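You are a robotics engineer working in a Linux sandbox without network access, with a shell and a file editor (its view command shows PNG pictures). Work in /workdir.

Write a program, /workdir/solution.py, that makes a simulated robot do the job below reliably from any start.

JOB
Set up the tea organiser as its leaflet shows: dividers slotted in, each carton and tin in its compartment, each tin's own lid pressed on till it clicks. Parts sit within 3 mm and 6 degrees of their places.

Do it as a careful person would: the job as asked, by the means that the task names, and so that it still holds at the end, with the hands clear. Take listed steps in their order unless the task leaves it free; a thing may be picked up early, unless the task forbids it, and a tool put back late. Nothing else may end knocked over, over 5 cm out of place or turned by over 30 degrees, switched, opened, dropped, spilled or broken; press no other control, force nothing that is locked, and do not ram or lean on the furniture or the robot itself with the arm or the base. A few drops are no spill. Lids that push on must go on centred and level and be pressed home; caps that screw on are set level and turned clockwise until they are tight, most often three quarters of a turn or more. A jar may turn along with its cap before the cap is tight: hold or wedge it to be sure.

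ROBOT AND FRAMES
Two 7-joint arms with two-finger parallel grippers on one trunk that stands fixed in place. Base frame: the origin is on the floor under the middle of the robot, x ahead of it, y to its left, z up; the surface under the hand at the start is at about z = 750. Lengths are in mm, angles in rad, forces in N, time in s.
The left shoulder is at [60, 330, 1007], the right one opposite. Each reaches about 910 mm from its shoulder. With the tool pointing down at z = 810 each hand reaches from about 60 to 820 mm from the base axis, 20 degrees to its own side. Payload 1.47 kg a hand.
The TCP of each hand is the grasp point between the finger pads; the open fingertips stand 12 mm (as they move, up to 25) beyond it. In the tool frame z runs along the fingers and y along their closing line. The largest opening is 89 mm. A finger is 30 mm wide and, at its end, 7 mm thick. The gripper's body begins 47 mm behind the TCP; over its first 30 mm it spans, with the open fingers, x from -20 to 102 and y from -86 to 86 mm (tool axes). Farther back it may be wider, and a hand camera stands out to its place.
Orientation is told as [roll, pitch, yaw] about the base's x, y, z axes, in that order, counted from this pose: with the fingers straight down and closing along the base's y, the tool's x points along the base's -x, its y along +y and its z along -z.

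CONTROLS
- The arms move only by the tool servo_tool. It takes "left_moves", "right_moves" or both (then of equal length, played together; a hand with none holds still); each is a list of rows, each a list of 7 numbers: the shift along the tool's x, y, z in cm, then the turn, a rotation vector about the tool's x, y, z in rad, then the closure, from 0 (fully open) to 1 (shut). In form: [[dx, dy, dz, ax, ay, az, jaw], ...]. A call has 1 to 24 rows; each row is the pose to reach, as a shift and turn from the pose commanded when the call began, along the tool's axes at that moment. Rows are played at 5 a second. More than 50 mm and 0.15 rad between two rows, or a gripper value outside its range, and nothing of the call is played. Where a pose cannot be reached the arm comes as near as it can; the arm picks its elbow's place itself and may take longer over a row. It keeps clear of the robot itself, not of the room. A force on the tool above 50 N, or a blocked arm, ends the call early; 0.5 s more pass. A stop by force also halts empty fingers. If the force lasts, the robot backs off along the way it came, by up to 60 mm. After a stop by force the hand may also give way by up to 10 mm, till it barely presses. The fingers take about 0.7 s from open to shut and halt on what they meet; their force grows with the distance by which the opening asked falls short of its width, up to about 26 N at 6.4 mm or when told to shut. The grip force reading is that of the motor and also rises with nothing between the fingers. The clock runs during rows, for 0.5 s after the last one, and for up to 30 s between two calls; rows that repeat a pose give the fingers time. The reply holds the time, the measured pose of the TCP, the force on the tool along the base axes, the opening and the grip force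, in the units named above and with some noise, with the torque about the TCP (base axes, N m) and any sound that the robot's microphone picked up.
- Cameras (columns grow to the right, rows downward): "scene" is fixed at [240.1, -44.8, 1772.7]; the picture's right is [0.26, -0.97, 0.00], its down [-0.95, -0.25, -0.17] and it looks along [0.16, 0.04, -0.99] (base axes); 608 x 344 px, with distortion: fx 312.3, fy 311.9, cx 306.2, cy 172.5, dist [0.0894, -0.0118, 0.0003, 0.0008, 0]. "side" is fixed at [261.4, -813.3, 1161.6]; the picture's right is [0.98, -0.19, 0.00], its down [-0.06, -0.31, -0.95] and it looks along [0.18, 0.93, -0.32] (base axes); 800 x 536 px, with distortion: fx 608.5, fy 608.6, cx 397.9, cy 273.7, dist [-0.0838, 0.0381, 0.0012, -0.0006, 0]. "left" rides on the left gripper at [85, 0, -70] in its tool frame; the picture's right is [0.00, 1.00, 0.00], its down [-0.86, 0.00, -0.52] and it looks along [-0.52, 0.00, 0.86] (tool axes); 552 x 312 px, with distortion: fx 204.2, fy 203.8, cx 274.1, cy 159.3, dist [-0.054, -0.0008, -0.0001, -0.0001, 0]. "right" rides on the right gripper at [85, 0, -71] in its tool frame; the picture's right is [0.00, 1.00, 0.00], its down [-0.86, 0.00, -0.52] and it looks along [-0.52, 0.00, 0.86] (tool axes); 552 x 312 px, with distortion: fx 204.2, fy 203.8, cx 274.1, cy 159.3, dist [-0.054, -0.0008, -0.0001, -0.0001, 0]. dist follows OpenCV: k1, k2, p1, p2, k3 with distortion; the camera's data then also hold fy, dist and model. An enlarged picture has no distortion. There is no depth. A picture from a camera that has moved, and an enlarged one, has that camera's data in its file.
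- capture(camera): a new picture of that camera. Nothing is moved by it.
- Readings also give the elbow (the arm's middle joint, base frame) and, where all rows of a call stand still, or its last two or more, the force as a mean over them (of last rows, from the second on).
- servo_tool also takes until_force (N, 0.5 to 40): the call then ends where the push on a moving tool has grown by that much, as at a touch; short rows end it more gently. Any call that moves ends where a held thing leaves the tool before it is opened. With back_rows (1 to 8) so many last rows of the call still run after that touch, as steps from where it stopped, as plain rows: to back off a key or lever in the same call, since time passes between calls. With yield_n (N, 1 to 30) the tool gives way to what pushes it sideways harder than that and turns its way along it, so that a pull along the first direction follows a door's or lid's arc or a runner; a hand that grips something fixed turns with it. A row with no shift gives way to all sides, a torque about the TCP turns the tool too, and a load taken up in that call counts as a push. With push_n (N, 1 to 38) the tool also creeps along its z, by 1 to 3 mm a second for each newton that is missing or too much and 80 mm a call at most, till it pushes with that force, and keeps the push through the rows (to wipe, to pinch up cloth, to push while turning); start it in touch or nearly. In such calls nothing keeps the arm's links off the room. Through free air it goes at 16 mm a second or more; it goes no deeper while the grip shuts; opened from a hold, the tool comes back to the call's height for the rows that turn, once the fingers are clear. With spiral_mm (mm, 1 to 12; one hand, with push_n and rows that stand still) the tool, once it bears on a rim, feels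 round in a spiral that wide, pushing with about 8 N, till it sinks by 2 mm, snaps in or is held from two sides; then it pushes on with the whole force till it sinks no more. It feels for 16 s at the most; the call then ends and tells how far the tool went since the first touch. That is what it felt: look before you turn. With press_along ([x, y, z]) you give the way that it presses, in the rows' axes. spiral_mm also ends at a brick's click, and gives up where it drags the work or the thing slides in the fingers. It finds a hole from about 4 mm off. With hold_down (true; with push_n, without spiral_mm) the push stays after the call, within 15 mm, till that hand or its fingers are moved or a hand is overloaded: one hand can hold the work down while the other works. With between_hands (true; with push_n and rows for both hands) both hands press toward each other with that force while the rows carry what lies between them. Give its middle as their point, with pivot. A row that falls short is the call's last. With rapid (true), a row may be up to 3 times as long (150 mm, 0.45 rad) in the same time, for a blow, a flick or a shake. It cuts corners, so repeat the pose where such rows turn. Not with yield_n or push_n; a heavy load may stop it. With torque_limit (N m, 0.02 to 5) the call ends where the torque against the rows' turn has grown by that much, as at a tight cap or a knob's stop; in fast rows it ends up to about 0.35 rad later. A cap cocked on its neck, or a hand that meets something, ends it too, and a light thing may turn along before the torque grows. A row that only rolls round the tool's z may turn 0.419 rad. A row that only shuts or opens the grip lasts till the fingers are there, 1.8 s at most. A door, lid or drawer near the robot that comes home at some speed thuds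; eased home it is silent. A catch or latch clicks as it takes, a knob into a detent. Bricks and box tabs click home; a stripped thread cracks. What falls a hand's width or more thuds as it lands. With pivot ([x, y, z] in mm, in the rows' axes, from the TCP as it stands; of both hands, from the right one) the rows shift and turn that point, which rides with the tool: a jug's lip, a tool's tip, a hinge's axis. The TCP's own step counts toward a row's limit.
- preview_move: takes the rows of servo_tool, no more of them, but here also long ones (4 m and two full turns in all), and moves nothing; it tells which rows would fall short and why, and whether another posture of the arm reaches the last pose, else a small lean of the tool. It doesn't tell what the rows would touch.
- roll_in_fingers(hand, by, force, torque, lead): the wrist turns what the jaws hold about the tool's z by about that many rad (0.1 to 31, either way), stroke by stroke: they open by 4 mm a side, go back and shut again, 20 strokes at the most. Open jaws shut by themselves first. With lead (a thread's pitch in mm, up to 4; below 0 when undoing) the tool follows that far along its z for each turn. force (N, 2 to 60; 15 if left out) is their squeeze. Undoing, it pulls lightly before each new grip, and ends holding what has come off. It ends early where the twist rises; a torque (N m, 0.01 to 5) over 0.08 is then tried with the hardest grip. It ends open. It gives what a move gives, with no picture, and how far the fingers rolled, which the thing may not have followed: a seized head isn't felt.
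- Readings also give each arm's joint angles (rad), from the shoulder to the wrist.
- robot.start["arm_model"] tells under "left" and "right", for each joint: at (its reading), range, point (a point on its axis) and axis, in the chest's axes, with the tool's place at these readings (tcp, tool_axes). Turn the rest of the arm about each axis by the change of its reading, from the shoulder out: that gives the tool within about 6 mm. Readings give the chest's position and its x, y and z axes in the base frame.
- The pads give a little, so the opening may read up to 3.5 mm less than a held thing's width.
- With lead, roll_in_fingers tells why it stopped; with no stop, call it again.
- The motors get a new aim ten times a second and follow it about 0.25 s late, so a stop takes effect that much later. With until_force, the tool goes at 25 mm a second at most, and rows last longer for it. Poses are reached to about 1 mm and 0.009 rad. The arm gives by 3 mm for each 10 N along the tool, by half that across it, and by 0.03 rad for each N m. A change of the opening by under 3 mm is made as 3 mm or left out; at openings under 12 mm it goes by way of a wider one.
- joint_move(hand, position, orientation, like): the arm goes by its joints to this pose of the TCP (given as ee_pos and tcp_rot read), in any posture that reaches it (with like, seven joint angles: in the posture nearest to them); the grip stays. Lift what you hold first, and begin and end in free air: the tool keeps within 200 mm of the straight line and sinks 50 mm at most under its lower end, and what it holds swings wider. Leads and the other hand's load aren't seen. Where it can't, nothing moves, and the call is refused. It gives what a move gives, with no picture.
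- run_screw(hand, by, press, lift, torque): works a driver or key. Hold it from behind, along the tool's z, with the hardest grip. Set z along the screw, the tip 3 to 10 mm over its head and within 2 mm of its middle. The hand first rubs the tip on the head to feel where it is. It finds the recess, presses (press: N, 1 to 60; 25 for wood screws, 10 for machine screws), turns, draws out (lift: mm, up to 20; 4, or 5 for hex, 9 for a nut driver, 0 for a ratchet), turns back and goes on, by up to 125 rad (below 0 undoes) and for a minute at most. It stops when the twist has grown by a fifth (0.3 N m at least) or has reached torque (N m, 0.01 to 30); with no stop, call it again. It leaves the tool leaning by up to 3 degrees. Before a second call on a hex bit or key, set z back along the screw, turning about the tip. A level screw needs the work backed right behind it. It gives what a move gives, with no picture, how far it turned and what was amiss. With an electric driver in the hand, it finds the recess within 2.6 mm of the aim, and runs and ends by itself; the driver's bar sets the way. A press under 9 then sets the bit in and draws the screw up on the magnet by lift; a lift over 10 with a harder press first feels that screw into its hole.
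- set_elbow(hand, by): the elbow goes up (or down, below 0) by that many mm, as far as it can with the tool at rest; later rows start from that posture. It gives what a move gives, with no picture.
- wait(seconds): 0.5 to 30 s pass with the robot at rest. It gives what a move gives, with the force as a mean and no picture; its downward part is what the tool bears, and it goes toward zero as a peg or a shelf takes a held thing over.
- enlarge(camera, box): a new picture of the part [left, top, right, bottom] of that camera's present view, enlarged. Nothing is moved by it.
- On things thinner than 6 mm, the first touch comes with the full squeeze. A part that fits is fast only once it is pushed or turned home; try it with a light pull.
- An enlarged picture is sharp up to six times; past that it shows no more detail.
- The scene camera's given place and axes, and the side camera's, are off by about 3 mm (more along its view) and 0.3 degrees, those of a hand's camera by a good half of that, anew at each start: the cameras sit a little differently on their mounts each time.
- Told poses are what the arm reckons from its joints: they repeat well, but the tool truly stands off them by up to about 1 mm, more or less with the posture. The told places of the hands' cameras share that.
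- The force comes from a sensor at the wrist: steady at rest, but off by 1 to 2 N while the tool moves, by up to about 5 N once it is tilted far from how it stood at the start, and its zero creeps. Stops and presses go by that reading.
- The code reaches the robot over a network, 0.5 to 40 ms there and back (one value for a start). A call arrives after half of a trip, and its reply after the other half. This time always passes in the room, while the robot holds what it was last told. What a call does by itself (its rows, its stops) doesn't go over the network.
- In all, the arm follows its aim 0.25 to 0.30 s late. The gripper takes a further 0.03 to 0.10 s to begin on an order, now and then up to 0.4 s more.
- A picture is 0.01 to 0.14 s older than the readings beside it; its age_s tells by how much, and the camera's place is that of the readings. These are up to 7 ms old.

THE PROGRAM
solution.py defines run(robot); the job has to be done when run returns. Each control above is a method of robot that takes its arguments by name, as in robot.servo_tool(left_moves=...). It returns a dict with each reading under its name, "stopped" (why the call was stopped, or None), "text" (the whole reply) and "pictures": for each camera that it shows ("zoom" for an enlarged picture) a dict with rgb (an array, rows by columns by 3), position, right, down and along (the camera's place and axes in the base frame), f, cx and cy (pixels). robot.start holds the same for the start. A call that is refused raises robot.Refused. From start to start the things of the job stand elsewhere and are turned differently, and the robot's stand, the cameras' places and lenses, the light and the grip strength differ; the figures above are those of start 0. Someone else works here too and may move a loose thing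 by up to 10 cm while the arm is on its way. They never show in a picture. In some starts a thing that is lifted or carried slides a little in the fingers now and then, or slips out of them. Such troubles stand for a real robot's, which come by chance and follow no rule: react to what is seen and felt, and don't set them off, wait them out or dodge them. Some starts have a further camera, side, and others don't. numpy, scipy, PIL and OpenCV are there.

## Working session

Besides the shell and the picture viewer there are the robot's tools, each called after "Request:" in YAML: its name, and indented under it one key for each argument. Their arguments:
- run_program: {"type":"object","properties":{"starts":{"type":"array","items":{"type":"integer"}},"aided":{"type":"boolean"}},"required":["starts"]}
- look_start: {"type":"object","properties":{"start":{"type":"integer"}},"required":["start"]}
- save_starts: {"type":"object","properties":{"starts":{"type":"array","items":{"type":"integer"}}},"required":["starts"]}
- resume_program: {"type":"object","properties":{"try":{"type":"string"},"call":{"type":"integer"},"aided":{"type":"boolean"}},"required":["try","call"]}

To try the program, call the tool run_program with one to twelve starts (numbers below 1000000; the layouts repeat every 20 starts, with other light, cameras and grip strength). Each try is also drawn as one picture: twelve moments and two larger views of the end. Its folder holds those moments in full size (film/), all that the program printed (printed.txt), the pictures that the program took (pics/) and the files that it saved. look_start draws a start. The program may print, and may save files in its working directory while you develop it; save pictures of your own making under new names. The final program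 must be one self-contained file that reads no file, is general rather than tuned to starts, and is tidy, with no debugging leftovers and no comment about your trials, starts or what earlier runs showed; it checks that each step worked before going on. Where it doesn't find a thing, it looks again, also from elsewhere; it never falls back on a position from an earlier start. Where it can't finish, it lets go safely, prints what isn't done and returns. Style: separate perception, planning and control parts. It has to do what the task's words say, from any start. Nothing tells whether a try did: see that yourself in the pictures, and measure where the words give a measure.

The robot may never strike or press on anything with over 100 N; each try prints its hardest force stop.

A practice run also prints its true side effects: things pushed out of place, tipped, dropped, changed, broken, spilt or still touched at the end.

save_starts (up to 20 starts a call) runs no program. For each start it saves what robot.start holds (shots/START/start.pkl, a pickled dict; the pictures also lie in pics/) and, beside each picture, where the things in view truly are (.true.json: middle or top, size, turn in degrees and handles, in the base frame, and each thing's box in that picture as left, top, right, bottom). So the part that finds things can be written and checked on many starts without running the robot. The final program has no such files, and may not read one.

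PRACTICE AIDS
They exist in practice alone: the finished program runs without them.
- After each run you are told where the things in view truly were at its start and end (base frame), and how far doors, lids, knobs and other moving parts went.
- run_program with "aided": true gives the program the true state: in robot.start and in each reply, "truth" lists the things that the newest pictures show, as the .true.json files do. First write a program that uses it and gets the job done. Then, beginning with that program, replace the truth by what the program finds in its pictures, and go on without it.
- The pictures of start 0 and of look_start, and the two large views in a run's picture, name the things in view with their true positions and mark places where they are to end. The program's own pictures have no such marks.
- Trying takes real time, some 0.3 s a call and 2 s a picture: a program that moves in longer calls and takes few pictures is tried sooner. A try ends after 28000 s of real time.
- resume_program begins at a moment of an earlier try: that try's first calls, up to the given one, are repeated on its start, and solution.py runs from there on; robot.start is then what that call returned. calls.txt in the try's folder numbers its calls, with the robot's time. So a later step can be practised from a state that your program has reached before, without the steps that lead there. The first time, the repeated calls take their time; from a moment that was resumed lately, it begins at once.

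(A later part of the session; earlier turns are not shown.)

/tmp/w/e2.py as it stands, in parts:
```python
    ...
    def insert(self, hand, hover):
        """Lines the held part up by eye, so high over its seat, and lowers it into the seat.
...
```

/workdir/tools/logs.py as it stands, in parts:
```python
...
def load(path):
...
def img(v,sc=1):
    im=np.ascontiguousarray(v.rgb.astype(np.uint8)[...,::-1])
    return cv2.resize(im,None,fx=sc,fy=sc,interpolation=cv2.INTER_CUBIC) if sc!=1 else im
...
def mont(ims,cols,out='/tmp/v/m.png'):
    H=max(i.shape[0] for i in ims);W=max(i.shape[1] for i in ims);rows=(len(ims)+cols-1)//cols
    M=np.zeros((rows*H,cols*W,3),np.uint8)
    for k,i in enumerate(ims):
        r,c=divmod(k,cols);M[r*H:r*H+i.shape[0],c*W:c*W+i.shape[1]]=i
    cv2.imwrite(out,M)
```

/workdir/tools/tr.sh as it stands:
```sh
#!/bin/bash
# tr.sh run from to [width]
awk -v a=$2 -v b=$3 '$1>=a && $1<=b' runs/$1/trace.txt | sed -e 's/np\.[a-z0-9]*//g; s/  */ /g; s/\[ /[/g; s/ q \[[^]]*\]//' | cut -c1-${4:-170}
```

```bash
cd /workdir && tools/tr.sh 038_start52 278 300 170 | grep -v misfit; ls runs/038_start52 runs/038_start52/film
```

```text
278 t415 j r 0 [316.6, -296.8, 949.1] [-0.003, 0.003, 2.028] w 56.4 F [-0.7, -0.1, 0.1] [0.01, -0.1, 0.02] 
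278 t415 reach_for red tin(316.7 -296.6 750.0|63.7 t0.0) -> right
279 t0 sight red tin(316.4 -297.2 750.0|63.6 t0.0) -> True
279 t0 watch right red tin(316.4 -297.2 750.0|63.6 t0.0) -> 
280 t416 s r 2 [316.6, -296.8, 949.1] [-0.004, 0.004, 2.027] w 61.6 F [-0.7, 0.0, 0.3] [0.0, -0.1, 0.02] 
281 t421 s r 3 {'until_force': 4.0} [316.1, -296.6, 849.1] [-0.004, 0.004, 2.027] w 61.6 F [-0.5, 0.3, 0.2] [-0.03, -0.08, 0.0] 
282 t0 sight red tin(316.6 -297.5 750.0|63.4 t0.0) -> True
282 t0 watch right red tin(316.6 -297.5 750.0|63.4 t0.0) -> 
283 t422 s r 3 [317.4, -297.4, 848.5] [-0.004, 0.005, 2.027] w 61.6 F [-0.7, 0.0, 0.3] [0.0, -0.09, 0.01] 
284 t423 s r 3 [316.2, -297.7, 848.8] [-0.004, 0.005, 2.027] w 61.6 F [-0.5, 0.0, 0.4] [0.01, -0.06, 0.02] 
285 t425 s r 1 {'until_force': 4.0} [317.7, -296.7, 827.6] [-0.007, 0.005, 2.026] w 61.6 F [-1.4, 0.1, 1.6] [0.02, -0.18, 0.03] stopped in row 1 (right hand): the force o
286 t426 s r 2 [315.1, -297.3, 848.8] [0.005, -0.007, 2.03] w 61.6 F [-0.5, 0.1, 0.1] [-0.02, -0.09, 0.01] 
286 t426 take right red tin(316.6 -297.5 750.0|63.4 t0.0) SETBACK the fingers did not get to it
286 t426 move_to_seat right red tin(316.6 -297.5 750.0|63.4 t0.0) SETBACK the fingers did not get to it
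286 t426 bring_home red tin(316.6 -297.5 750.0|63.4 t0.0) SETBACK the fingers did not get to it
286 t426 MOVE FAILED red tin the fingers did not get to it
287 t427 s r 4 [316.4, -297.4, 948.7] [0.005, -0.007, 2.031] w 61.6 F [-0.7, 0.0, 0.2] [0.02, -0.09, 0.02] 
288 t428 s r 2 [316.4, -297.4, 948.6] [0.005, -0.007, 2.031] w 88.4 F [-0.6, 0.2, 0.2] [-0.01, -0.09, 0.02] 
289 t432 j r 0 [319.4, -344.8, 968.3] [0.0, -0.002, 0.982] w 88.4 F [-0.8, 0.2, 0.1] [-0.02, -0.1, 0.0] 
291 t435 j r 0 [366.1, -291.5, 968.7] [0.0, 0.0, -3.013] w 88.4 F [-0.7, 0.3, 0.4] [-0.04, -0.11, 0.01] 
293 t438 j r 0 [307.5, -251.0, 968.6] [0.005, 0.002, -0.733] w 88.4 F [-0.8, 0.0, 0.2] [0.02, -0.12, 0.02] 
294 t0 look_around right -> 
294 t0 sight organiser(437.8 -64.8 750.0|90.8 t0.0) -> True
294 t0 REFIND red tin(371.1 -255.2 750.0|92.7 t0.0) True in None 6s err [-0.9 -0.2 0. ] true [372.0, -255.0, 783.0] 66.0 0
294 t0 sight blue tin(429.5 -251.2 750.0|0.2 t0.0) -> True
294 t0 look_for red tin(371.1 -255.2 750.0|92.7 t0.0) -> None
294 t0 plan_move red tin(371.1 -255.2 750.0|92.7 t0.0) -> plan R w52 gap 5.0 grip(0.0 0.0 72.3|-120.0 t180.0) dir[0. 0. -1.]
295 t445 j r 0 [370.9, -255.5, 949.3] [0.0, 0.005, -0.479] w 88.4 F [-0.6, 0.1, 0.1] [-0.01, -0.09, 0.02] 
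295 t445 reach_for red tin(371.1 -255.2 750.0|92.7 t0.0) -> right
296 t0 sight red tin(370.7 -255.3 750.0|92.7 t0.0) -> True
296 t0 watch right red tin(370.7 -255.3 750.0|92.7 t0.0) -> 
296 t0 read_label -> 1.10 False
297 t448 j r 0 [370.6, -255.4, 948.5] [0.002, -0.004, -2.459] w 88.4 F [-0.3, 0.2, 0.3] [-0.03, -0.05, 0.02] 
298 t0 sight red tin(371.1 -255.2 750.0|62.9 t0.0) -> True
298 t0 watch right red tin(371.1 -255.2 750.0|62.9 t0.0) -> 
298 t0 read_label -> 0.12 False
299 t452 j r 0 [371.0, -254.8, 948.8] [-0.002, 0.004, 0.626] w 88.4 F [-0.5, 0.1, 0.2] [0.01, -0.05, 0.0] 
300 t0 sight red tin(370.8 -255.1 750.0|6.7 t0.0) -> True
300 t0 watch right red tin(370.8 -255.1 750.0|6.7 t0.0) -> 
300 t0 read_label -> 1.17 True
300 t0 read_tin right red tin(370.8 -255.1 750.0|66.7 t0.0) -> None
300 t0 bring_home red tin(370.8 -255.1 750.0|66.7 t0.0) -> None
300 t0 plan_move red tin(370.8 -255.1 750.0|66.7 t0.0) -> plan R w52 gap 5.0 grip(0.0 0.0 72.3|112.5 t180.0) dir[0. 0. -1.]
runs/038_start52:
calls.txt
cases.pkl
film
film.png
log.pkl
pics
printed.txt
solution.py
texts.pkl
trace.txt

runs/038_start52/film:
00_0s.png
01_32s.png
02_56s.png
03_110s.png
04_140s.png
05_181s.png
06_225s.png
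07_283s.png
08_353s.png
09_496s.png
10_615s.png
11_722s.png
```

View /workdir/runs/038_start52/film.png

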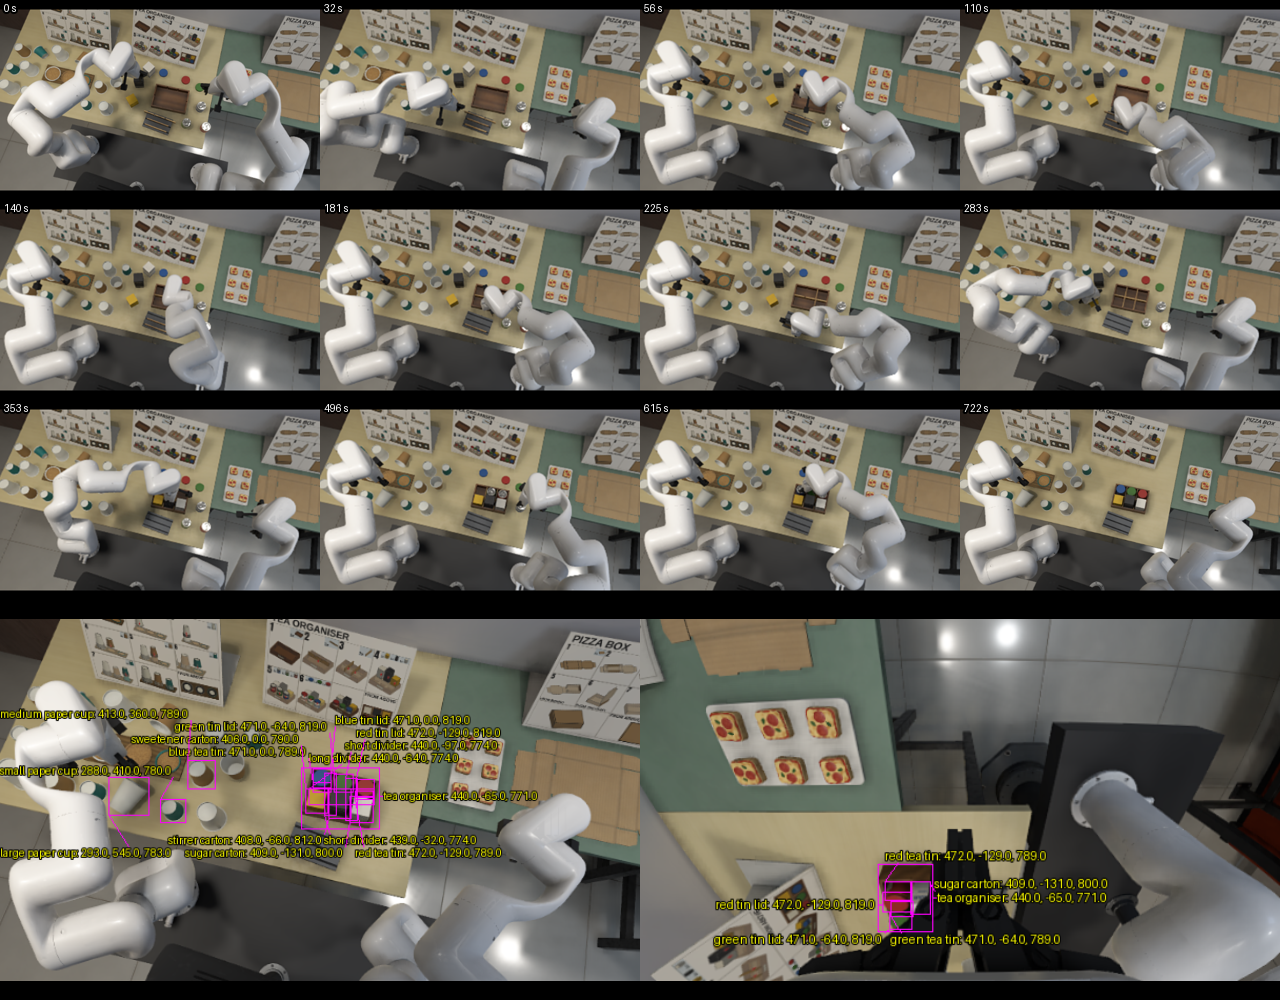

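```bash
cd /workdir && python3 - <<'EOF'
import sys;sys.path.insert(0,'tools')
from logs import *
V,T=load('runs/038_start55/log.pkl')
ims=[img(v) for v in V[-3:]]
print([i.shape for i in ims])
mont(ims,2)
EOF
ls /tmp/v | head -50; ls *.png 2>/dev/null
```

```text
[(315, 552, 3), (315, 552, 3), (315, 552, 3)]
abs_21_103.png
abs_21_128.png
abs_22_131.png
abs_31_107.png
abs_31_133.png
abs_47_135.png
all.png
m.png
sc0.png
sc12.png
sc18.png
sc6.png
```

View /tmp/v/m.png

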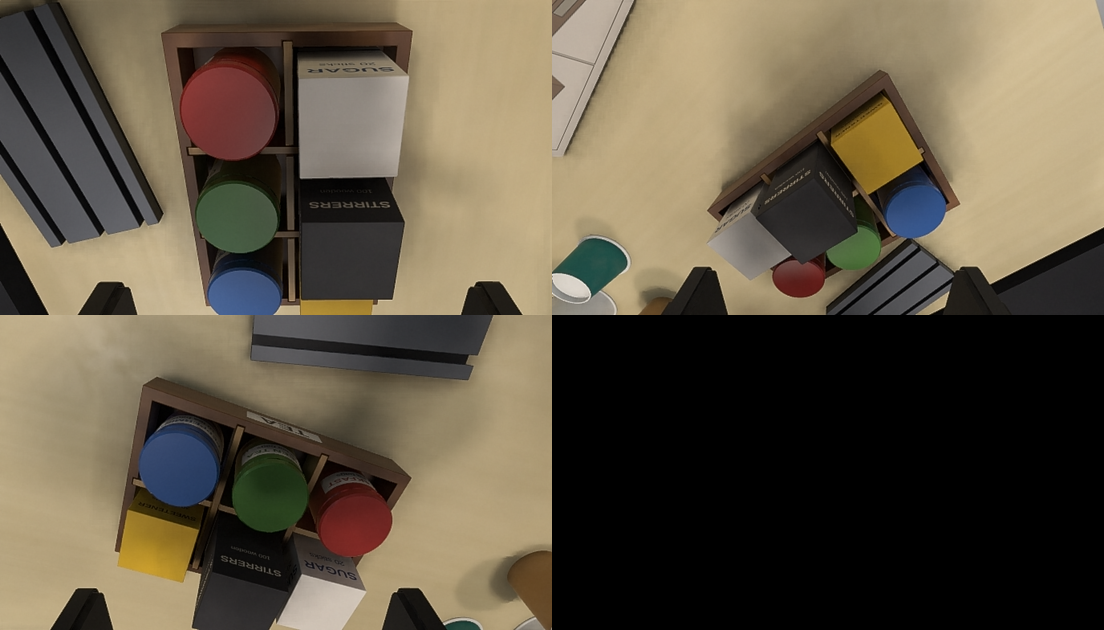

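Request:
run_program:
  starts: [56,57,58,59,60,61]
  aided: true

```text
start 56: the program ran to its end; ended at 717 s after 468 calls; force stops 0; side effects: none; picture: runs/039_start56/film.png
truly, at the start (base frame, mm): tea organiser middle [455.0, -57.0, 771.0], turned -85.0 degrees; long divider middle [304.0, -18.0, 772.0], turned -93.0 degrees; short divider middle [234.0, -14.0, 772.0], turned -93.0 degrees; short divider middle [269.0, -16.0, 772.0], turned -93.0 degrees; red tea tin middle [356.0, -234.0, 783.0], turned 11.0 degrees; green tea tin middle [268.0, -254.0, 783.0], turned 177.0 degrees; blue tea tin middle [474.0, -230.0, 783.0], turned 25.0 degrees; sugar carton middle [404.0, 165.0, 794.0], turned -173.0 degrees; stirrer carton middle [608.0, 72.0, 806.0], turned -18.0 degrees; sweetener carton middle [309.0, 180.0, 784.0], turned -168.0 degrees; red tin lid middle [586.0, -166.0, 755.0], turned -78.0 degrees; green tin lid middle [610.0, -15.0, 755.0], turned -21.0 degrees; blue tin lid middle [521.0, 144.0, 755.0], turned 171.0 degrees; large paper cup middle [533.0, 340.0, 796.0], turned 98.0 degrees; medium paper cup middle [453.0, 265.0, 789.0], turned -70.0 degrees; small paper cup middle [560.0, 240.0, 780.0], turned 98.0 degrees
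truly, at the end (base frame, mm): tea organiser middle [455.0, -56.0, 771.0], turned -85.0 degrees; long divider middle [455.0, -56.0, 774.0], turned -85.0 degrees; short divider middle [458.0, -88.0, 774.0], turned -175.0 degrees; short divider middle [453.0, -24.0, 774.0], turned -175.0 degrees; red tea tin middle [417.0, 6.0, 789.0], turned -85.0 degrees; green tea tin middle [424.0, -60.0, 789.0], turned -85.0 degrees; blue tea tin middle [428.0, -124.0, 789.0], turned -84.0 degrees; sugar carton middle [480.0, 11.0, 800.0], turned -176.0 degrees; stirrer carton middle [489.0, -54.0, 812.0], turned 5.0 degrees; sweetener carton middle [494.0, -119.0, 790.0], turned -175.0 degrees; red tin lid middle [417.0, 6.0, 819.0], turned -50.0 degrees; green tin lid middle [424.0, -60.0, 819.0], turned 29.0 degrees; blue tin lid middle [428.0, -124.0, 819.0], turned 124.0 degrees; small paper cup middle [288.0, 410.0, 780.0], turned -43.0 degrees; medium paper cup middle [413.0, 360.0, 789.0], turned -43.0 degrees; large paper cup middle [293.0, 545.0, 783.0], turned 47.0 degrees
GRADE n 12 worst 1.8 mm 1 deg

calls 467 setbacks 0 real 384

start 57: the program ran to its end; ended at 656 s after 415 calls; force stops 0; side effects: none; picture: runs/039_start57/film.png
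truly, at the start (base frame, mm): tea organiser middle [502.0, -66.0, 771.0], turned -89.0 degrees; long divider middle [369.0, -82.0, 772.0], turned -78.0 degrees; short divider middle [301.0, -96.0, 772.0], turned -78.0 degrees; short divider middle [335.0, -89.0, 772.0], turned -78.0 degrees; red tea tin middle [406.0, -231.0, 783.0], turned 85.0 degrees; green tea tin middle [299.0, -234.0, 783.0], turned -96.0 degrees; blue tea tin middle [509.0, -249.0, 783.0], turned 25.0 degrees; sugar carton middle [407.0, 92.0, 794.0], turned -180.0 degrees; stirrer carton middle [521.0, 128.0, 806.0], turned 53.0 degrees; sweetener carton middle [323.0, 182.0, 784.0], turned 97.0 degrees; red tin lid middle [635.0, -128.0, 755.0], turned -135.0 degrees; green tin lid middle [630.0, -229.0, 755.0], turned 166.0 degrees; blue tin lid middle [630.0, -32.0, 755.0], turned -88.0 degrees; large paper cup middle [343.0, 290.0, 796.0], turned -43.0 degrees; divider stand middle [335.0, -89.0, 757.0], turned -78.0 degrees; medium paper cup middle [503.0, 265.0, 789.0], turned -70.0 degrees
truly, at the end (base frame, mm): tea organiser middle [502.0, -66.0, 771.0], turned -89.0 degrees; long divider middle [502.0, -66.0, 774.0], turned -89.0 degrees; short divider middle [503.0, -98.0, 774.0], turned -179.0 degrees; short divider middle [502.0, -33.0, 774.0], turned 0.0 degrees; red tea tin middle [469.0, -1.0, 789.0], turned -91.0 degrees; green tea tin middle [470.0, -67.0, 789.0], turned -88.0 degrees; blue tea tin middle [470.0, -131.0, 789.0], turned -89.0 degrees; sugar carton middle [533.0, 0.0, 800.0], turned -180.0 degrees; stirrer carton middle [534.0, -67.0, 812.0], turned 1.0 degrees; sweetener carton middle [536.0, -131.0, 790.0], turned 90.0 degrees; red tin lid middle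 [469.0, -1.0, 819.0], turned -38.0 degrees; green tin lid middle [470.0, -67.0, 819.0], turned -171.0 degrees; blue tin lid middle [470.0, -131.0, 819.0], turned -65.0 degrees; small paper cup middle [338.0, 410.0, 780.0], turned -43.0 degrees; large paper cup middle [343.0, 545.0, 783.0], turned 46.0 degrees; large paper cup middle [343.0, 290.0, 796.0], turned -43.0 degrees
GRADE n 12 worst 1.6 mm 2 deg

calls 414 setbacks 0 real 371

start 58: the program ran to its end; ended at 1405 s after 705 calls; force stops 0; side effects: none; picture: runs/039_start58/film.png
truly, at the start (base frame, mm): tea organiser middle [482.0, -43.0, 771.0], turned -83.0 degrees; long divider middle [361.0, -24.0, 772.0], turned -89.0 degrees; short divider middle [291.0, -25.0, 772.0], turned -89.0 degrees; short divider middle [326.0, -25.0, 772.0], turned -89.0 degrees; red tea tin middle [308.0, -191.0, 783.0], turned 107.0 degrees; green tea tin middle [339.0, -272.0, 783.0], turned -8.0 degrees; blue tea tin middle [583.0, -225.0, 783.0], turned 35.0 degrees; sugar carton middle [451.0, 121.0, 794.0], turned -88.0 degrees; stirrer carton middle [555.0, 139.0, 806.0], turned -130.0 degrees; sweetener carton middle [313.0, 168.0, 784.0], turned 112.0 degrees; red tin lid middle [629.0, -137.0, 755.0], turned -107.0 degrees; green tin lid middle [462.0, -254.0, 755.0], turned -65.0 degrees; blue tin lid middle [623.0, -21.0, 755.0], turned -3.0 degrees; large paper cup middle [343.0, 290.0, 796.0], turned -43.0 degrees; medium paper cup middle [503.0, 265.0, 789.0], turned -70.0 degrees; medium paper cup middle [463.0, 360.0, 789.0], turned -43.0 degrees
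truly, at the end (base frame, mm): tea organiser middle [483.0, -45.0, 771.0], turned -82.0 degrees; long divider middle [484.0, -45.0, 774.0], turned -82.0 degrees; short divider middle [488.0, -77.0, 774.0], turned -172.0 degrees; short divider middle [479.0, -12.0, 774.0], turned -172.0 degrees; red tea tin middle [370.0, 191.0, 777.0], turned 30.0 degrees; green tea tin middle [456.0, -53.0, 789.0], turned -80.0 degrees; blue tea tin middle [458.0, -114.0, 789.0], turned -82.0 degrees; sugar carton middle [508.0, 25.0, 800.0], turned -85.0 degrees; stirrer carton middle [516.0, -41.0, 812.0], turned -172.0 degrees; sweetener carton middle [523.0, -106.0, 790.0], turned 98.0 degrees; red tin lid middle [385.0, 165.0, 777.0], turned 29.0 degrees; green tin lid middle [456.0, -53.0, 819.0], turned -35.0 degrees; blue tin lid middle [623.0, -21.0, 755.0], turned -3.0 degrees; small paper cup middle [338.0, 410.0, 780.0], turned -43.0 degrees; large paper cup middle [343.0, 545.0, 783.0], turned 47.0 degrees; large paper cup middle [343.0, 290.0, 796.0], turned -43.0 degrees
Stopped (red lid: it was not found). Not done: red lid, blue lid.
OFF red tea tin [-184.4  -46.6  -12. ] 112.0
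OFF green tea tin [4.2 4.6 0. ] 2.0
OFF red tin lid [-156.6  -35.3  -42. ] 89
OFF green tin lid [4.2 4.6 0. ] 8.644601207484655e-16
OFF blue tin lid [-69.3 174.5 -64. ] 2.3125205423201053e-15
GRADE n 12 worst 198.3 mm 112 deg
440 t658 red lid it does not go in
458 t700 red lid the fingers did not close on it
504 t802 red lid it slipped out of the fingers
523 t0 red lid it was not found
541 t0 red lid it was not found
calls 704 setbacks 14 real 884

start 59: the program ran to its end; ended at 683 s after 456 calls; force stops 0; side effects: none; picture: runs/039_start59/film.png
truly, at the start (base frame, mm): tea organiser middle [566.0, -97.0, 771.0], turned -91.0 degrees; long divider middle [430.0, -141.0, 772.0], turned -81.0 degrees; short divider middle [361.0, -152.0, 772.0], turned -81.0 degrees; short divider middle [395.0, -147.0, 772.0], turned -81.0 degrees; red tea tin middle [515.0, -300.0, 783.0], turned -85.0 degrees; green tea tin middle [434.0, -319.0, 783.0], turned 169.0 degrees; blue tea tin middle [599.0, -282.0, 783.0], turned -109.0 degrees; sugar carton middle [427.0, 12.0, 794.0], turned 78.0 degrees; stirrer carton middle [473.0, 99.0, 806.0], turned 176.0 degrees; sweetener carton middle [356.0, 94.0, 784.0], turned -65.0 degrees; red tin lid middle [697.0, -13.0, 755.0], turned 17.0 degrees; green tin lid middle [684.0, -267.0, 755.0], turned 151.0 degrees; blue tin lid middle [693.0, -139.0, 755.0], turned -52.0 degrees; large paper cup middle [393.0, 240.0, 796.0], turned -43.0 degrees; divider stand middle [395.0, -147.0, 757.0], turned -81.0 degrees; medium paper cup middle [553.0, 215.0, 789.0], turned -70.0 degrees
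truly, at the end (base frame, mm): tea organiser middle [566.0, -97.0, 771.0], turned -91.0 degrees; long divider middle [566.0, -97.0, 774.0], turned -91.0 degrees; short divider middle [566.0, -129.0, 774.0], turned 179.0 degrees; short divider middle [566.0, -64.0, 774.0], turned -1.0 degrees; red tea tin middle [535.0, -32.0, 789.0], turned -88.0 degrees; green tea tin middle [534.0, -96.0, 789.0], turned -93.0 degrees; blue tea tin middle [532.0, -162.0, 789.0], turned -90.0 degrees; sugar carton middle [599.0, -32.0, 800.0], turned 90.0 degrees; stirrer carton middle [599.0, -99.0, 812.0], turned 180.0 degrees; sweetener carton middle [597.0, -162.0, 790.0], turned -91.0 degrees; red tin lid middle [535.0, -32.0, 819.0], turned 145.0 degrees; green tin lid middle [534.0, -96.0, 819.0], turned 173.0 degrees; blue tin lid middle [532.0, -162.0, 819.0], turned -120.0 degrees; large paper cup middle [393.0, 495.0, 783.0], turned 47.0 degrees; small paper cup middle [388.0, 360.0, 780.0], turned -43.0 degrees; large paper cup middle [393.0, 240.0, 796.0], turned -43.0 degrees
GRADE n 12 worst 1.5 mm 3 deg

calls 455 setbacks 0 real 398

start 60: the program ran to its end; ended at 667 s after 435 calls; force stops 0; side effects: none; picture: runs/039_start60/film.png
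truly, at the start (base frame, mm): tea organiser middle [472.0, -23.0, 771.0], turned -98.0 degrees; long divider middle [348.0, -39.0, 772.0], turned -89.0 degrees; short divider middle [278.0, -40.0, 772.0], turned -89.0 degrees; short divider middle [313.0, -39.0, 772.0], turned -89.0 degrees; red tea tin middle [396.0, -194.0, 783.0], turned -86.0 degrees; green tea tin middle [315.0, -190.0, 783.0], turned -168.0 degrees; blue tea tin middle [541.0, -197.0, 783.0], turned -113.0 degrees; sugar carton middle [502.0, 164.0, 794.0], turned -9.0 degrees; stirrer carton middle [625.0, 188.0, 806.0], turned 51.0 degrees; sweetener carton middle [382.0, 199.0, 784.0], turned 140.0 degrees; red tin lid middle [647.0, 96.0, 755.0], turned 58.0 degrees; green tin lid middle [636.0, -85.0, 755.0], turned -6.0 degrees; blue tin lid middle [650.0, -4.0, 755.0], turned 99.0 degrees; large paper cup middle [343.0, 340.0, 796.0], turned -43.0 degrees; divider stand middle [313.0, -39.0, 757.0], turned -89.0 degrees; pizza square middle [595.0, -356.0, 769.0], turned -86.0 degrees
truly, at the end (base frame, mm): tea organiser middle [473.0, -22.0, 771.0], turned -98.0 degrees; long divider middle [473.0, -22.0, 774.0], turned -98.0 degrees; short divider middle [469.0, -54.0, 774.0], turned 171.0 degrees; short divider middle [478.0, 11.0, 774.0], turned -8.0 degrees; red tea tin middle [452.0, 47.0, 789.0], turned -98.0 degrees; green tea tin middle [441.0, -17.0, 789.0], turned -97.0 degrees; blue tea tin middle [431.0, -81.0, 789.0], turned -97.0 degrees; sugar carton middle [515.0, 37.0, 800.0], turned -8.0 degrees; stirrer carton middle [506.0, -27.0, 812.0], turned -9.0 degrees; sweetener carton middle [495.0, -91.0, 790.0], turned 82.0 degrees; red tin lid middle [452.0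, 47.0, 819.0], turned 42.0 degrees; green tin lid middle [441.0, -17.0, 819.0], turned -1.0 degrees; blue tin lid middle [431.0, -81.0, 819.0], turned 105.0 degrees; small paper cup middle [338.0, 460.0, 780.0], turned -43.0 degrees; large paper cup middle [343.0, 340.0, 796.0], turned -43.0 degrees; medium paper cup middle [463.0, 410.0, 789.0], turned -43.0 degrees
truly, parts that move: pizza box right front ear turns from 90 (shut) to 0 (open) degrees: -0 at the start, -0 to -0 on the way, -0 at the end
GRADE n 12 worst 2.1 mm 1 deg

calls 434 setbacks 0 real 390

start 61: the program ran to its end; ended at 1307 s after 669 calls; force stops 0; side effects: none; picture: runs/039_start61/film.png
truly, at the start (base frame, mm): tea organiser middle [541.0, -5.0, 771.0], turned -91.0 degrees; long divider middle [421.0, -1.0, 772.0], turned -95.0 degrees; short divider middle [351.0, 5.0, 772.0], turned -95.0 degrees; short divider middle [386.0, 2.0, 772.0], turned -95.0 degrees; red tea tin middle [464.0, -177.0, 783.0], turned -50.0 degrees; green tea tin middle [375.0, -176.0, 783.0], turned 131.0 degrees; blue tea tin middle [567.0, -198.0, 783.0], turned -113.0 degrees; sugar carton middle [521.0, 168.0, 794.0], turned 111.0 degrees; stirrer carton middle [714.0, 187.0, 806.0], turned 94.0 degrees; sweetener carton middle [427.0, 225.0, 784.0], turned -127.0 degrees; red tin lid middle [694.0, -50.0, 755.0], turned -104.0 degrees; green tin lid middle [666.0, -161.0, 755.0], turned -109.0 degrees; blue tin lid middle [685.0, 46.0, 755.0], turned -8.0 degrees; large paper cup middle [393.0, 340.0, 796.0], turned -43.0 degrees; medium paper cup middle [553.0, 315.0, 789.0], turned -70.0 degrees; medium paper cup middle [513.0, 410.0, 789.0], turned -43.0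 degrees
truly, at the end (base frame, mm): tea organiser middle [537.0, -26.0, 771.0], turned -94.0 degrees; long divider middle [538.0, -26.0, 774.0], turned -94.0 degrees; short divider middle [536.0, -58.0, 774.0], turned 176.0 degrees; short divider middle [540.0, 7.0, 774.0], turned 176.0 degrees; red tea tin middle [396.0, -145.0, 786.0], turned 78.0 degrees; green tea tin middle [506.0, -23.0, 789.0], turned -95.0 degrees; blue tea tin middle [502.0, -88.0, 789.0], turned -93.0 degrees; sugar carton middle [577.0, 39.0, 800.0], turned 85.0 degrees; stirrer carton middle [568.0, -28.0, 812.0], turned -3.0 degrees; sweetener carton middle [566.0, -93.0, 790.0], turned 176.0 degrees; red tin lid middle [396.0, -145.0, 755.0], turned 38.0 degrees; green tin lid middle [506.0, -23.0, 819.0], turned -88.0 degrees; blue tin lid middle [685.0, 46.0, 755.0], turned -8.0 degrees; small paper cup middle [388.0, 460.0, 780.0], turned -43.0 degrees; large paper cup middle [393.0, 340.0, 796.0], turned -43.0 degrees; large paper cup middle [393.0, 595.0, 783.0], turned 47.0 degrees
Stopped (red lid: it was not found). Not done: red lid, blue lid.
OFF red tea tin [193.5 -99.9  -3. ] 180
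OFF sugar carton [-2.6  2.9 -0. ] 1.0
OFF red tin lid [193.5 -99.9 -64. ] 180
OFF blue tin lid [-147.1  175.1  -64. ] 2.6292837595389014e-15
GRADE n 12 worst 237.5 mm 180 deg
311 t0 blue tin it is not where it was seen
425 t0 red lid the organiser is not where it was seen
447 t0 red lid it was not found
492 t0 red lid it was not found
506 t901 red lid the fingers did not close on it
calls 664 setbacks 9 real 806
```

```bash
cd /workdir && tools/tr.sh 039_start58 418 470 185 | grep -v "sight \|watch"
```

```text
418 t626 s l 2 [437.3, 21.9, 948.9] [0.003, 0.002, 2.478] w 60.1 F [0.1, -0.1, 0.1] [0.0, 0.0, -0.01] 
419 t630 s l 3 {'until_force': 4.0} [436.5, 21.8, 857.7] [0.003, 0.002, 2.476] w 60.1 F [-0.2, 0.4, 0.4] [-0.08, -0.04, 0.0] 
420 t0 misfit [0.31 -0.33 0. 3. -2. 2.11]
421 t632 s l 1 {'until_force': 4.0} [436.7, 21.6, 840.1] [0.003, 0.0, 2.478] w 60.1 F [-0.2, 0.5, 0.8] [-0.08, -0.04, 0.0] 
422 t633 s l 2 [436.9, 21.7, 840.4] [0.003, 0.002, 2.478] w 53.8 F [-0.1, 0.4, 0.7] [-0.07, -0.03, 0.0] 
422 t633 take left red lidNone -> None
424 t635 s l 9 [437.2, 22.3, 949.3] [0.003, 0.002, 2.478] w 53.8 F [0.3, 0.2, 0.0] [-0.05, 0.03, -0.01] 
425 t639 j l 0 [462.4, 3.4, 969.4] [-0.002, 0.0, -1.124] w 53.8 F [0.1, 0.2, -0.2] [-0.04, -0.01, -0.01] 
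427 t642 j l 0 [531.9, -48.4, 968.9] [0.0, 0.002, 3.065] w 53.8 F [0.0, 0.3, -0.1] [-0.06, -0.01, -0.01] 
429 t645 j l 0 [452.2, -82.2, 968.4] [0.003, 0.0, 0.827] w 53.8 F [0.4, 0.0, -0.4] [-0.01, 0.05, 0.0] 
430 t0 look_around left -> 
430 t0 REFIND organiser(481.2 -41.4 750.0|-83.0 t0.0) True in None 0s err [0.2 -0.4 0. ] true [481.0, -41.0, 771.0] -83.0 0
430 t0 look_for organiser(481.2 -41.4 750.0|-83.0 t0.0) -> None
430 t0 put left SETBACK the organiser is not where it was seen
431 t651 s l 24 [442.5, 10.4, 892.9] [0.005, 0.001, 2.325] w 55.0 F [-1.2, 3.3, 6.3] [-0.04, 0.17, -0.06] 
432 t652 s l 4 [441.1, 19.5, 907.6] [0.003, 0.002, 2.48] w 55.0 F [0.0, 0.3, -0.1] [-0.04, -0.01, -0.01] 
433 t0 locate_held -> fit(443.2 18.0 884.2|14.0 t8.5) s0.53 n116
433 t0 LOAD red lid change [1.4 -2.1 1.7 -6.9 -4.6 -0. ] err [3.6 -2.4 -2.4] tilt 21 8.5
434 t0 bring_over left -> None
435 t0 misfit [4.88 2.58 1.1 9.64 -148.08 -7.98]
436 t654 s l 4 [443.3, 14.2, 907.2] [-0.007, -0.148, 2.49] w 55.0 F [-0.1, 0.3, -0.2] [-0.06, -0.04, 0.0] 
437 t0 misfit [-0.17 0.5 0.71 0.24 1.93 -0.12]
438 t655 s l 3 [443.3, 14.4, 906.8] [-0.007, -0.146, 2.49] w 55.0 F [-0.1, 0.2, -0.1] [-0.04, -0.03, -0.01] 
439 t0 misfit [0.02 0.52 0.28 0.54 -0.05 1.92]
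440 t658 s l 4 {'until_force': 4.0} [443.1, 13.7, 866.2] [-0.007, -0.146, 2.49] w 55.0 F [-0.2, 0.5, 1.5] [-0.04, -0.03, -0.01] stopped in row 4 (left hand): the force on the tool chang
440 t658 put left SETBACK it does not go in
440 t658 move_to_seat left red lidNone SETBACK it does not go in
440 t658 bring_home red lidNone SETBACK it does not go in
440 t658 MOVE FAILED red lid it does not go in
440 t658 plan_set_down red lidNone -> (446.0 124.0 774.7|157.5 t180.0)
441 t662 s l 15 [445.2, 125.0, 838.9] [0.002, 0.002, 2.749] w 55.0 F [0.1, 0.1, -0.4] [-0.02, 0.0, -0.01] 
442 t663 s l 4 {'until_force': 4.0} [446.2, 124.6, 833.9] [0.002, 0.002, 2.747] w 55.0 F [-0.2, 0.2, 0.8] [-0.02, 0.0, -0.01] stopped in row 1 (left hand): the force on the tool changed
443 t664 s l 2 [446.2, 124.6, 833.9] [0.002, 0.002, 2.747] w 59.7 F [0.0, 0.1, 0.4] [-0.03, -0.02, 0.0] 
444 t665 s l 4 [445.9, 124.1, 948.8] [0.002, 0.002, 2.749] w 59.7 F [-0.2, 0.4, 0.4] [-0.08, -0.03, -0.01] 
444 t665 let_go left -> None
444 t665 set_down left -> None
444 t665 put_aside left -> None
445 t667 s l 2 [445.8, 124.0, 948.8] [0.002, 0.002, 2.749] w 88.5 F [-0.2, 0.4, 0.4] [-0.08, -0.04, -0.01] 
446 t670 j l 0 [446.3, 174.9, 968.8] [-0.002, -0.005, -1.429] w 88.5 F [-0.1, 0.1, 0.5] [-0.03, -0.03, -0.02] 
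448 t673 j l 0 [492.1, 100.8, 969.1] [0.003, -0.002, 2.65] w 88.5 F [-0.1, -0.3, 0.1] [0.01, -0.02, -0.01] 
450 t676 j l 0 [405.2, 98.1, 968.9] [0.0, -0.002, 0.446] w 88.5 F [0.4, 0.5, 0.1] [-0.09, 0.05, 0.0] 
451 t0 look_around left -> 
451 t0 REFIND red lid(461.4 118.6 761.2|23.7 t180.0) True in None 5s err [0.4 -0.4 -57.3] true [461.0, 119.0, 813.0] -113.0 0
451 t0 look_for red lid(461.4 118.6 761.2|23.7 t180.0) -> None
451 t0 plan_rescue red lid(461.4 118.6 761.2|23.7 t180.0) -> plan L w55 gap 5.0 grip(0.0 0.0 -12.9|90.0 t0.0) dir[0. 0. 1.]
452 t687 j l 0 [461.9, 119.4, 948.8] [-0.002, 0.0, -1.155] w 88.9 F [0.2, 0.0, 0.4] [-0.02, 0.01, -0.01] 
452 t687 reach_for red lid(461.4 118.6 761.2|23.7 t180.0) -> left
453 t688 s l 2 [461.9, 119.5, 948.8] [-0.002, 0.0, -1.155] w 64.7 F [-0.1, 0.3, 0.5] [-0.06, -0.04, -0.01] 
454 t694 s l 4 {'until_force': 4.0} [461.7, 118.8, 819.7] [-0.004, 0.0, -1.155] w 64.7 F [-0.3, 0.1, 0.5] [-0.03, -0.06, 0.0] 
454 t694 misfit [-0.02 -0.2 0. -4. 0. 1.72]
455 t696 s l 2 {'until_force': 4.0} [461.6, 119.1, 773.1] [-0.004, 0.002, -1.155] w 64.4 F [0.1, 0.1, 0.4] [-0.03, 0.0, -0.01] 
456 t698 s l 2 [461.7, 119.0, 773.3] [-0.002, 0.0, -1.155] w 60.1 F [-0.1, 0.1, 0.5] [-0.03, -0.03, -0.01] 
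457 t698 s l 2 [461.7, 119.0, 773.3] [-0.002, 0.0, -1.155] w 64.7 F [0.1, 0.1, 0.3] [-0.03, 0.0, -0.01] 
458 t700 s l 3 [460.9, 119.1, 819.0] [-0.002, 0.0, -1.157] w 64.7 F [-0.2, -0.1, 0.4] [0.0, -0.04, -0.01] 
458 t700 take left red lid(461.4 118.6 761.2|23.7 t180.0) SETBACK the fingers did not close on it
458 t700 rescue red lid(461.4 118.6 761.2|23.7 t180.0) SETBACK the fingers did not close on it
458 t700 MOVE FAILED red lid the fingers did not close on it
459 t701 s l 5 [461.6, 118.9, 949.2] [-0.002, 0.0, -1.157] w 64.7 F [-0.1, 0.2, 0.4] [-0.04, -0.03, -0.02] 
460 t702 s l 2 [461.6, 118.9, 949.2] [-0.002, 0.0, -1.157] w 88.9 F [-0.1, 0.0, 0.5] [-0.01, -0.03, -0.02] 
461 t704 j l 0 [431.7, 159.5, 969.1] [0.0, 0.002, -0.876] w 88.9 F [-0.2, 0.5, 0.1] [-0.08, -0.04, -0.01] 
463 t707 j l 0 [511.1, 124.9, 969.0] [-0.004, 0.002, -2.972] w 88.9 F [0.0, 0.1, 0.6] [-0.02, -0.01, -0.01] 
465 t710 j l 0 [441.2, 72.5, 968.8] [-0.003, 0.0, 1.045] w 88.9 F [0.0, 0.0, 0.2] [-0.01, -0.01, -0.01] 
466 t0 look_around left -> 
466 t0 REFIND red lid(461.7 119.3 763.4|23.8 t174.7) True in None 5s err [0.6 -0.2 -55. ] true [461.0, 119.0, 813.0] -113.0 0
466 t0 look_for red lid(461.7 119.3 763.4|23.8 t174.7) -> None
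466 t0 plan_rescue red lid(461.7 119.3 763.4|23.8 t174.7) -> plan L w55 gap 5.0 grip(0.0 0.0 -12.9|-45.0 t0.0) dir[0. 0. 1.]
467 t716 j l 0 [463.7, 123.9, 949.5] [-0.007, 0.09, 1.196] w 88.9 F [-0.4, 0.0, -0.1] [0.0, -0.07, -0.01] 
467 t716 reach_for red lid(461.7 119.3 763.4|23.8 t174.7) -> left
468 t717 s l 2 [463.5, 124.2, 948.5] [-0.007, 0.09, 1.196] w 64.7 F [-0.1, 0.0, 0.3] [-0.01, -0.03, -0.01] 
469 t723 s l 4 {'until_force': 4.0} [463.4, 125.0, 820.8] [-0.005, 0.092, 1.198] w 64.7 F [-0.3, 0.0, 0.3] [-0.01, -0.06, -0.01] 
469 t723 misfit [0.66 -0.26 0. -1.26 0.01 -0.85]
470 t724 s l 3 [463.1, 124.6, 821.2] [-0.005, 0.091, 1.198] w 64.7 F [0.0, -0.1, 0.5] [0.01, -0.02, -0.01] 
470 t724 misfit [0.19 -0.4 0. -1.26 1.01 -0.85]
```

```bash
cd /workdir && tools/tr.sh 039_start61 392 450 185 | grep -v "watch"
```

```text
392 t627 s r 2 [509.6, 62.9, 863.2] [-0.002, 0.001, -0.665] w 0.0 F [-0.6, 0.1, -0.2] [-0.02, -0.09, -0.02] 
393 t629 s r 6 {'until_force': 3.0} [510.2, 63.0, 852.1] [-0.002, 0.001, -0.665] w 0.0 F [-0.6, -0.1, -0.2] [0.0, -0.09, 0.0] 
393 t629 point_at right red lid(509.8 63.0 815.0|51.4 t0.0) -> 850.76
394 t632 s r 14 {'until_force': 26} [510.1, 62.2, 850.1] [0.012, 0.0, -0.665] w 0.0 F [-0.7, 0.3, 1.6] [0.01, -0.04, -0.01] stopped in row 13 (right hand): the force on the tool changed
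394 t632 heard_click -> True
394 t632 press_lid right red lid(509.8 63.0 815.0|51.4 t0.0) -> None
395 t633 s r 4 [510.5, 62.3, 948.7] [0.0, 0.002, -0.665] w 0.0 F [-0.7, 0.1, -0.1] [-0.02, -0.1, -0.01] 
396 t0 sight red lid(509.7 62.8 815.0|51.3 t0.0) -> True
396 t0 bring_home red lid(509.7 62.8 815.0|51.3 t0.0) -> None
396 t0 plan_move red lid(509.7 62.8 815.0|51.3 t0.0) -> plan L w55 gap 2.3 grip(0.0 0.0 24.7|82.5 t180.0) dir[0. 0. -1.]
397 t636 j r 0 [339.5, -470.6, 1060.0] [-0.002, 0.004, -1.848] w 0.0 F [-0.2, 0.0, 0.3] [0.01, -0.01, -0.01] 
398 t638 j l 0 [509.5, 62.4, 949.7] [-0.002, -0.004, 2.339] w 56.8 F [0.0, 0.0, -0.4] [-0.02, -0.01, 0.02] 
398 t638 reach_for red lid(509.7 62.8 815.0|51.3 t0.0) -> left
399 t0 sight red lid(508.6 61.4 815.0|51.5 t0.0) -> True
400 t639 s l 2 [510.3, 62.7, 949.4] [-0.002, 0.002, 2.337] w 59.9 F [0.0, -0.1, 0.1] [0.0, -0.01, 0.02] 
401 t644 s l 3 {'until_force': 4.0} [510.0, 62.8, 858.8] [-0.002, 0.0, 2.337] w 59.9 F [0.1, -0.1, 0.1] [0.0, 0.01, 0.03] 
402 t0 sight red lid(509.4 61.2 815.0|51.5 t0.0) -> True
402 t0 misfit [0.75 1.6 0. -2. -0. -1.15]
403 t645 s l 3 [509.0, 60.9, 859.0] [-0.002, 0.002, 2.337] w 59.9 F [0.0, 0.0, 0.1] [-0.01, -0.02, 0.02] 
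403 t645 misfit [0.04 -0.44 0. -2. -2. -1.14]
404 t646 s l 1 {'until_force': 4.0} [509.2, 60.5, 839.4] [-0.004, 0.002, 2.337] w 59.9 F [0.0, -0.4, 0.1] [0.05, 0.01, 0.02] 
405 t647 s l 2 [509.4, 60.6, 839.5] [-0.002, 0.002, 2.337] w 54.3 F [0.1, 0.0, 0.2] [-0.01, 0.0, 0.03] 
405 t647 take left red lidNone -> None
406 t0 sight organiser(542.0 -4.6 750.0|-90.8 t0.0) -> False
407 t650 s l 9 [509.6, 60.8, 949.7] [-0.002, 0.002, 2.337] w 54.3 F [0.2, 0.0, -0.8] [-0.02, 0.01, 0.0] 
408 t653 j l 0 [497.5, -25.9, 969.5] [0.0, 0.002, 0.36] w 54.3 F [0.1, 0.0, -0.5] [-0.01, 0.0, 0.02] 
410 t656 j l 0 [583.6, -32.9, 969.0] [0.003, 0.0, 2.532] w 54.3 F [0.0, -0.1, -0.6] [0.0, -0.02, 0.02] 
412 t660 j l 0 [545.9, 45.0, 968.9] [-0.002, 0.001, -1.574] w 54.3 F [0.0, -0.1, -0.5] [0.0, 0.0, 0.0] 
413 t0 look_around left -> 
413 t0 sight organiser(541.4 -4.3 750.0|-90.5 t0.0) -> True
413 t0 REFIND organiser(541.4 -4.3 750.0|-90.5 t0.0) True in None 0s err [0.4 0.7 0. ] true [541.0, -5.0, 771.0] -91.0 0
413 t0 look_for organiser(541.4 -4.3 750.0|-90.5 t0.0) -> None
413 t0 put left SETBACK the organiser is not where it was seen
414 t666 s l 24 [522.9, 54.6, 912.5] [-0.002, 0.001, -3.049] w 54.0 F [-0.1, -0.3, -0.6] [0.04, -0.02, 0.01] 
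415 t669 s l 15 [509.3, 60.1, 907.4] [0.0, 0.002, 2.346] w 54.0 F [0.2, -0.3, -0.4] [0.02, 0.01, 0.01] 
416 t0 locate_held -> fit(509.4 60.5 874.9|52.1 t9.0) s0.57 n115
416 t0 LOAD red lid change [-0.2 -0.1 -8.1 8.9 -1.2 0. ] err [-2. 1.9 -11.7] tilt 57 9.0
417 t0 sight organiser(533.9 -9.7 750.0|-91.1 t0.0) -> True
417 t0 bring_over left -> None
418 t0 sight organiser(533.9 -9.7 750.0|-91.1 t0.0) -> False
419 t671 s l 5 [509.2, 59.9, 959.3] [0.0, 0.002, 2.346] w 54.0 F [0.0, 0.1, -0.9] [-0.04, -0.02, 0.02] 
420 t674 j l 0 [508.0, -52.5, 969.1] [-0.002, 0.0, 0.939] w 54.0 F [-0.1, 0.2, -0.6] [-0.04, -0.01, 0.01] 
422 t677 j l 0 [583.4, -10.6, 968.7] [0.002, 0.002, -3.12] w 54.0 F [-0.1, 0.0, -0.7] [-0.01, -0.03, 0.02] 
424 t680 j l 0 [509.5, 34.0, 968.6] [-0.002, 0.002, -1.028] w 54.0 F [0.3, -0.1, -0.6] [0.01, 0.02, 0.01] 
425 t0 look_around left -> 
425 t0 sight organiser(533.0 -18.6 750.0|-91.3 t0.0) -> True
425 t0 REFIND organiser(533.0 -18.6 750.0|-91.3 t0.0) True in None 0s err [0. 8.4 0. ] true [533.0, -27.0, 771.0] -92.0 0
425 t0 look_for organiser(533.0 -18.6 750.0|-91.3 t0.0) -> None
425 t0 put left SETBACK the organiser is not where it was seen
425 t0 move_to_seat left red lidNone SETBACK the organiser is not where it was seen
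425 t0 bring_home red lidNone SETBACK the organiser is not where it was seen
425 t0 MOVE FAILED red lid the organiser is not where it was seen
425 t0 plan_set_down red lidNone -> (506.0 148.0 774.7|-67.5 t180.0)
426 t685 s l 17 [506.4, 148.1, 848.1] [0.0, -0.002, -1.175] w 54.0 F [0.0, 0.0, -0.7] [-0.01, -0.01, 0.02] 
427 t687 s l 5 {'until_force': 4.0} [506.0, 147.7, 820.0] [0.0, -0.002, -1.175] w 54.0 F [0.0, 0.0, -0.7] [0.0, -0.02, 0.02] stopped in row 3 (left hand): the force on the tool changed 
428 t688 s l 2 [506.1, 147.4, 820.2] [0.0, -0.004, -1.175] w 59.1 F [0.0, -0.1, 0.0] [0.0, -0.02, 0.01] 
429 t689 s l 5 [505.7, 147.8, 949.6] [0.0, -0.004, -1.175] w 59.1 F [0.4, 0.0, -0.2] [-0.01, 0.03, 0.02] 
429 t689 let_go left -> None
429 t689 set_down left -> None
429 t689 put_aside left -> None
430 t691 s l 2 [505.7, 147.8, 949.6] [0.0, -0.002, -1.175] w 88.8 F [0.1, -0.2, -0.1] [0.02, 0.0, 0.02] 
431 t693 j l 0 [498.5, 197.9, 968.4] [0.004, 0.0, -1.335] w 88.8 F [0.0, -0.2, 0.0] [0.01, 0.0, 0.02] 
433 t696 j l 0 [551.8, 129.5, 968.3] [0.006, -0.004, 2.754] w 88.8 F [-0.1, -0.1, 0.0] [0.0, -0.02, 0.02] 
435 t699 j l 0 [465.9, 118.0, 968.4] [0.0, 0.0, 0.555] w 88.8 F [0.1, 0.1, 0.1] [-0.02, 0.0, 0.02] 
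436 t0 look_around left -> 
436 t0 sight organiser(537.8 -24.5 750.0|-93.2 t0.0) -> True
436 t0 REFIND red lid(505.8 147.2 787.5|-149.7 t9.3) False in None 5s err [-0.5 -1. 15.9] true [506.0, 149.0, 777.0] 29.0 89
437 t707 j l 0 [339.7, 469.8, 1059.9] [0.001, 0.0, 1.505] w 88.8 F [0.1, 0.1, 0.0] [-0.02, -0.01, 0.01] 
439 t712 j r 0 [470.1, -270.0, 1060.1] [0.002, -0.004, 1.572] w 0.0 F [-0.4, -0.1, -0.2] [0.01, -0.06, 0.0] 
441 t717 j r 0 [275.2, -110.6, 1060.2] [0.002, -0.002, -0.001] w 0.0 F [-0.4, -0.3, -0.3] [0.05, -0.06, -0.01] 
443 t721 j r 0 [340.0, -470.5, 1060.0] [-0.005, -0.002, -1.257] w 0.0 F [-0.5, -0.3, -0.1] [0.03, -0.06, -0.01] 
444 t726 j l 0 [469.7, 270.0, 1059.9] [-0.003, 0.003, -1.573] w 88.8 F [-0.2, -0.3, -0.2] [0.03, -0.04, 0.0] 
446 t732 j l 0 [274.9, 110.2, 1060.1] [-0.003, 0.002, -0.002] w 88.8 F [0.0, -0.2, 0.2] [0.02, -0.01, 0.02] 
447 t0 sight organiser(537.5 -24.6 750.0|-93.2 t0.0) -> True
447 t0 REFIND red lid(522.8 102.7 783.1|-103.7 t168.0) True in None 15s err [18. -46.3 0.7] true [506.0, 149.0, 777.0] 29.0 89
447 t0 look_for red lid(522.8 102.7 783.1|-103.7 t168.0) SETBACK it was not found
447 t0 MOVE FAILED red lid it was not found
448 t748 s l 2 [275.0, 109.9, 1059.9] [-0.003, 0.002, -0.002] w 88.8 F [-0.1, -0.1, 0.0] [0.0, -0.02, 0.02] 
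449 t750 j l 0 [505.4, 55.9, 968.7] [0.003, 0.002, 1.092] w 88.8 F [-0.2, -0.3, 0.0] [0.03, -0.04, 0.01] 
```

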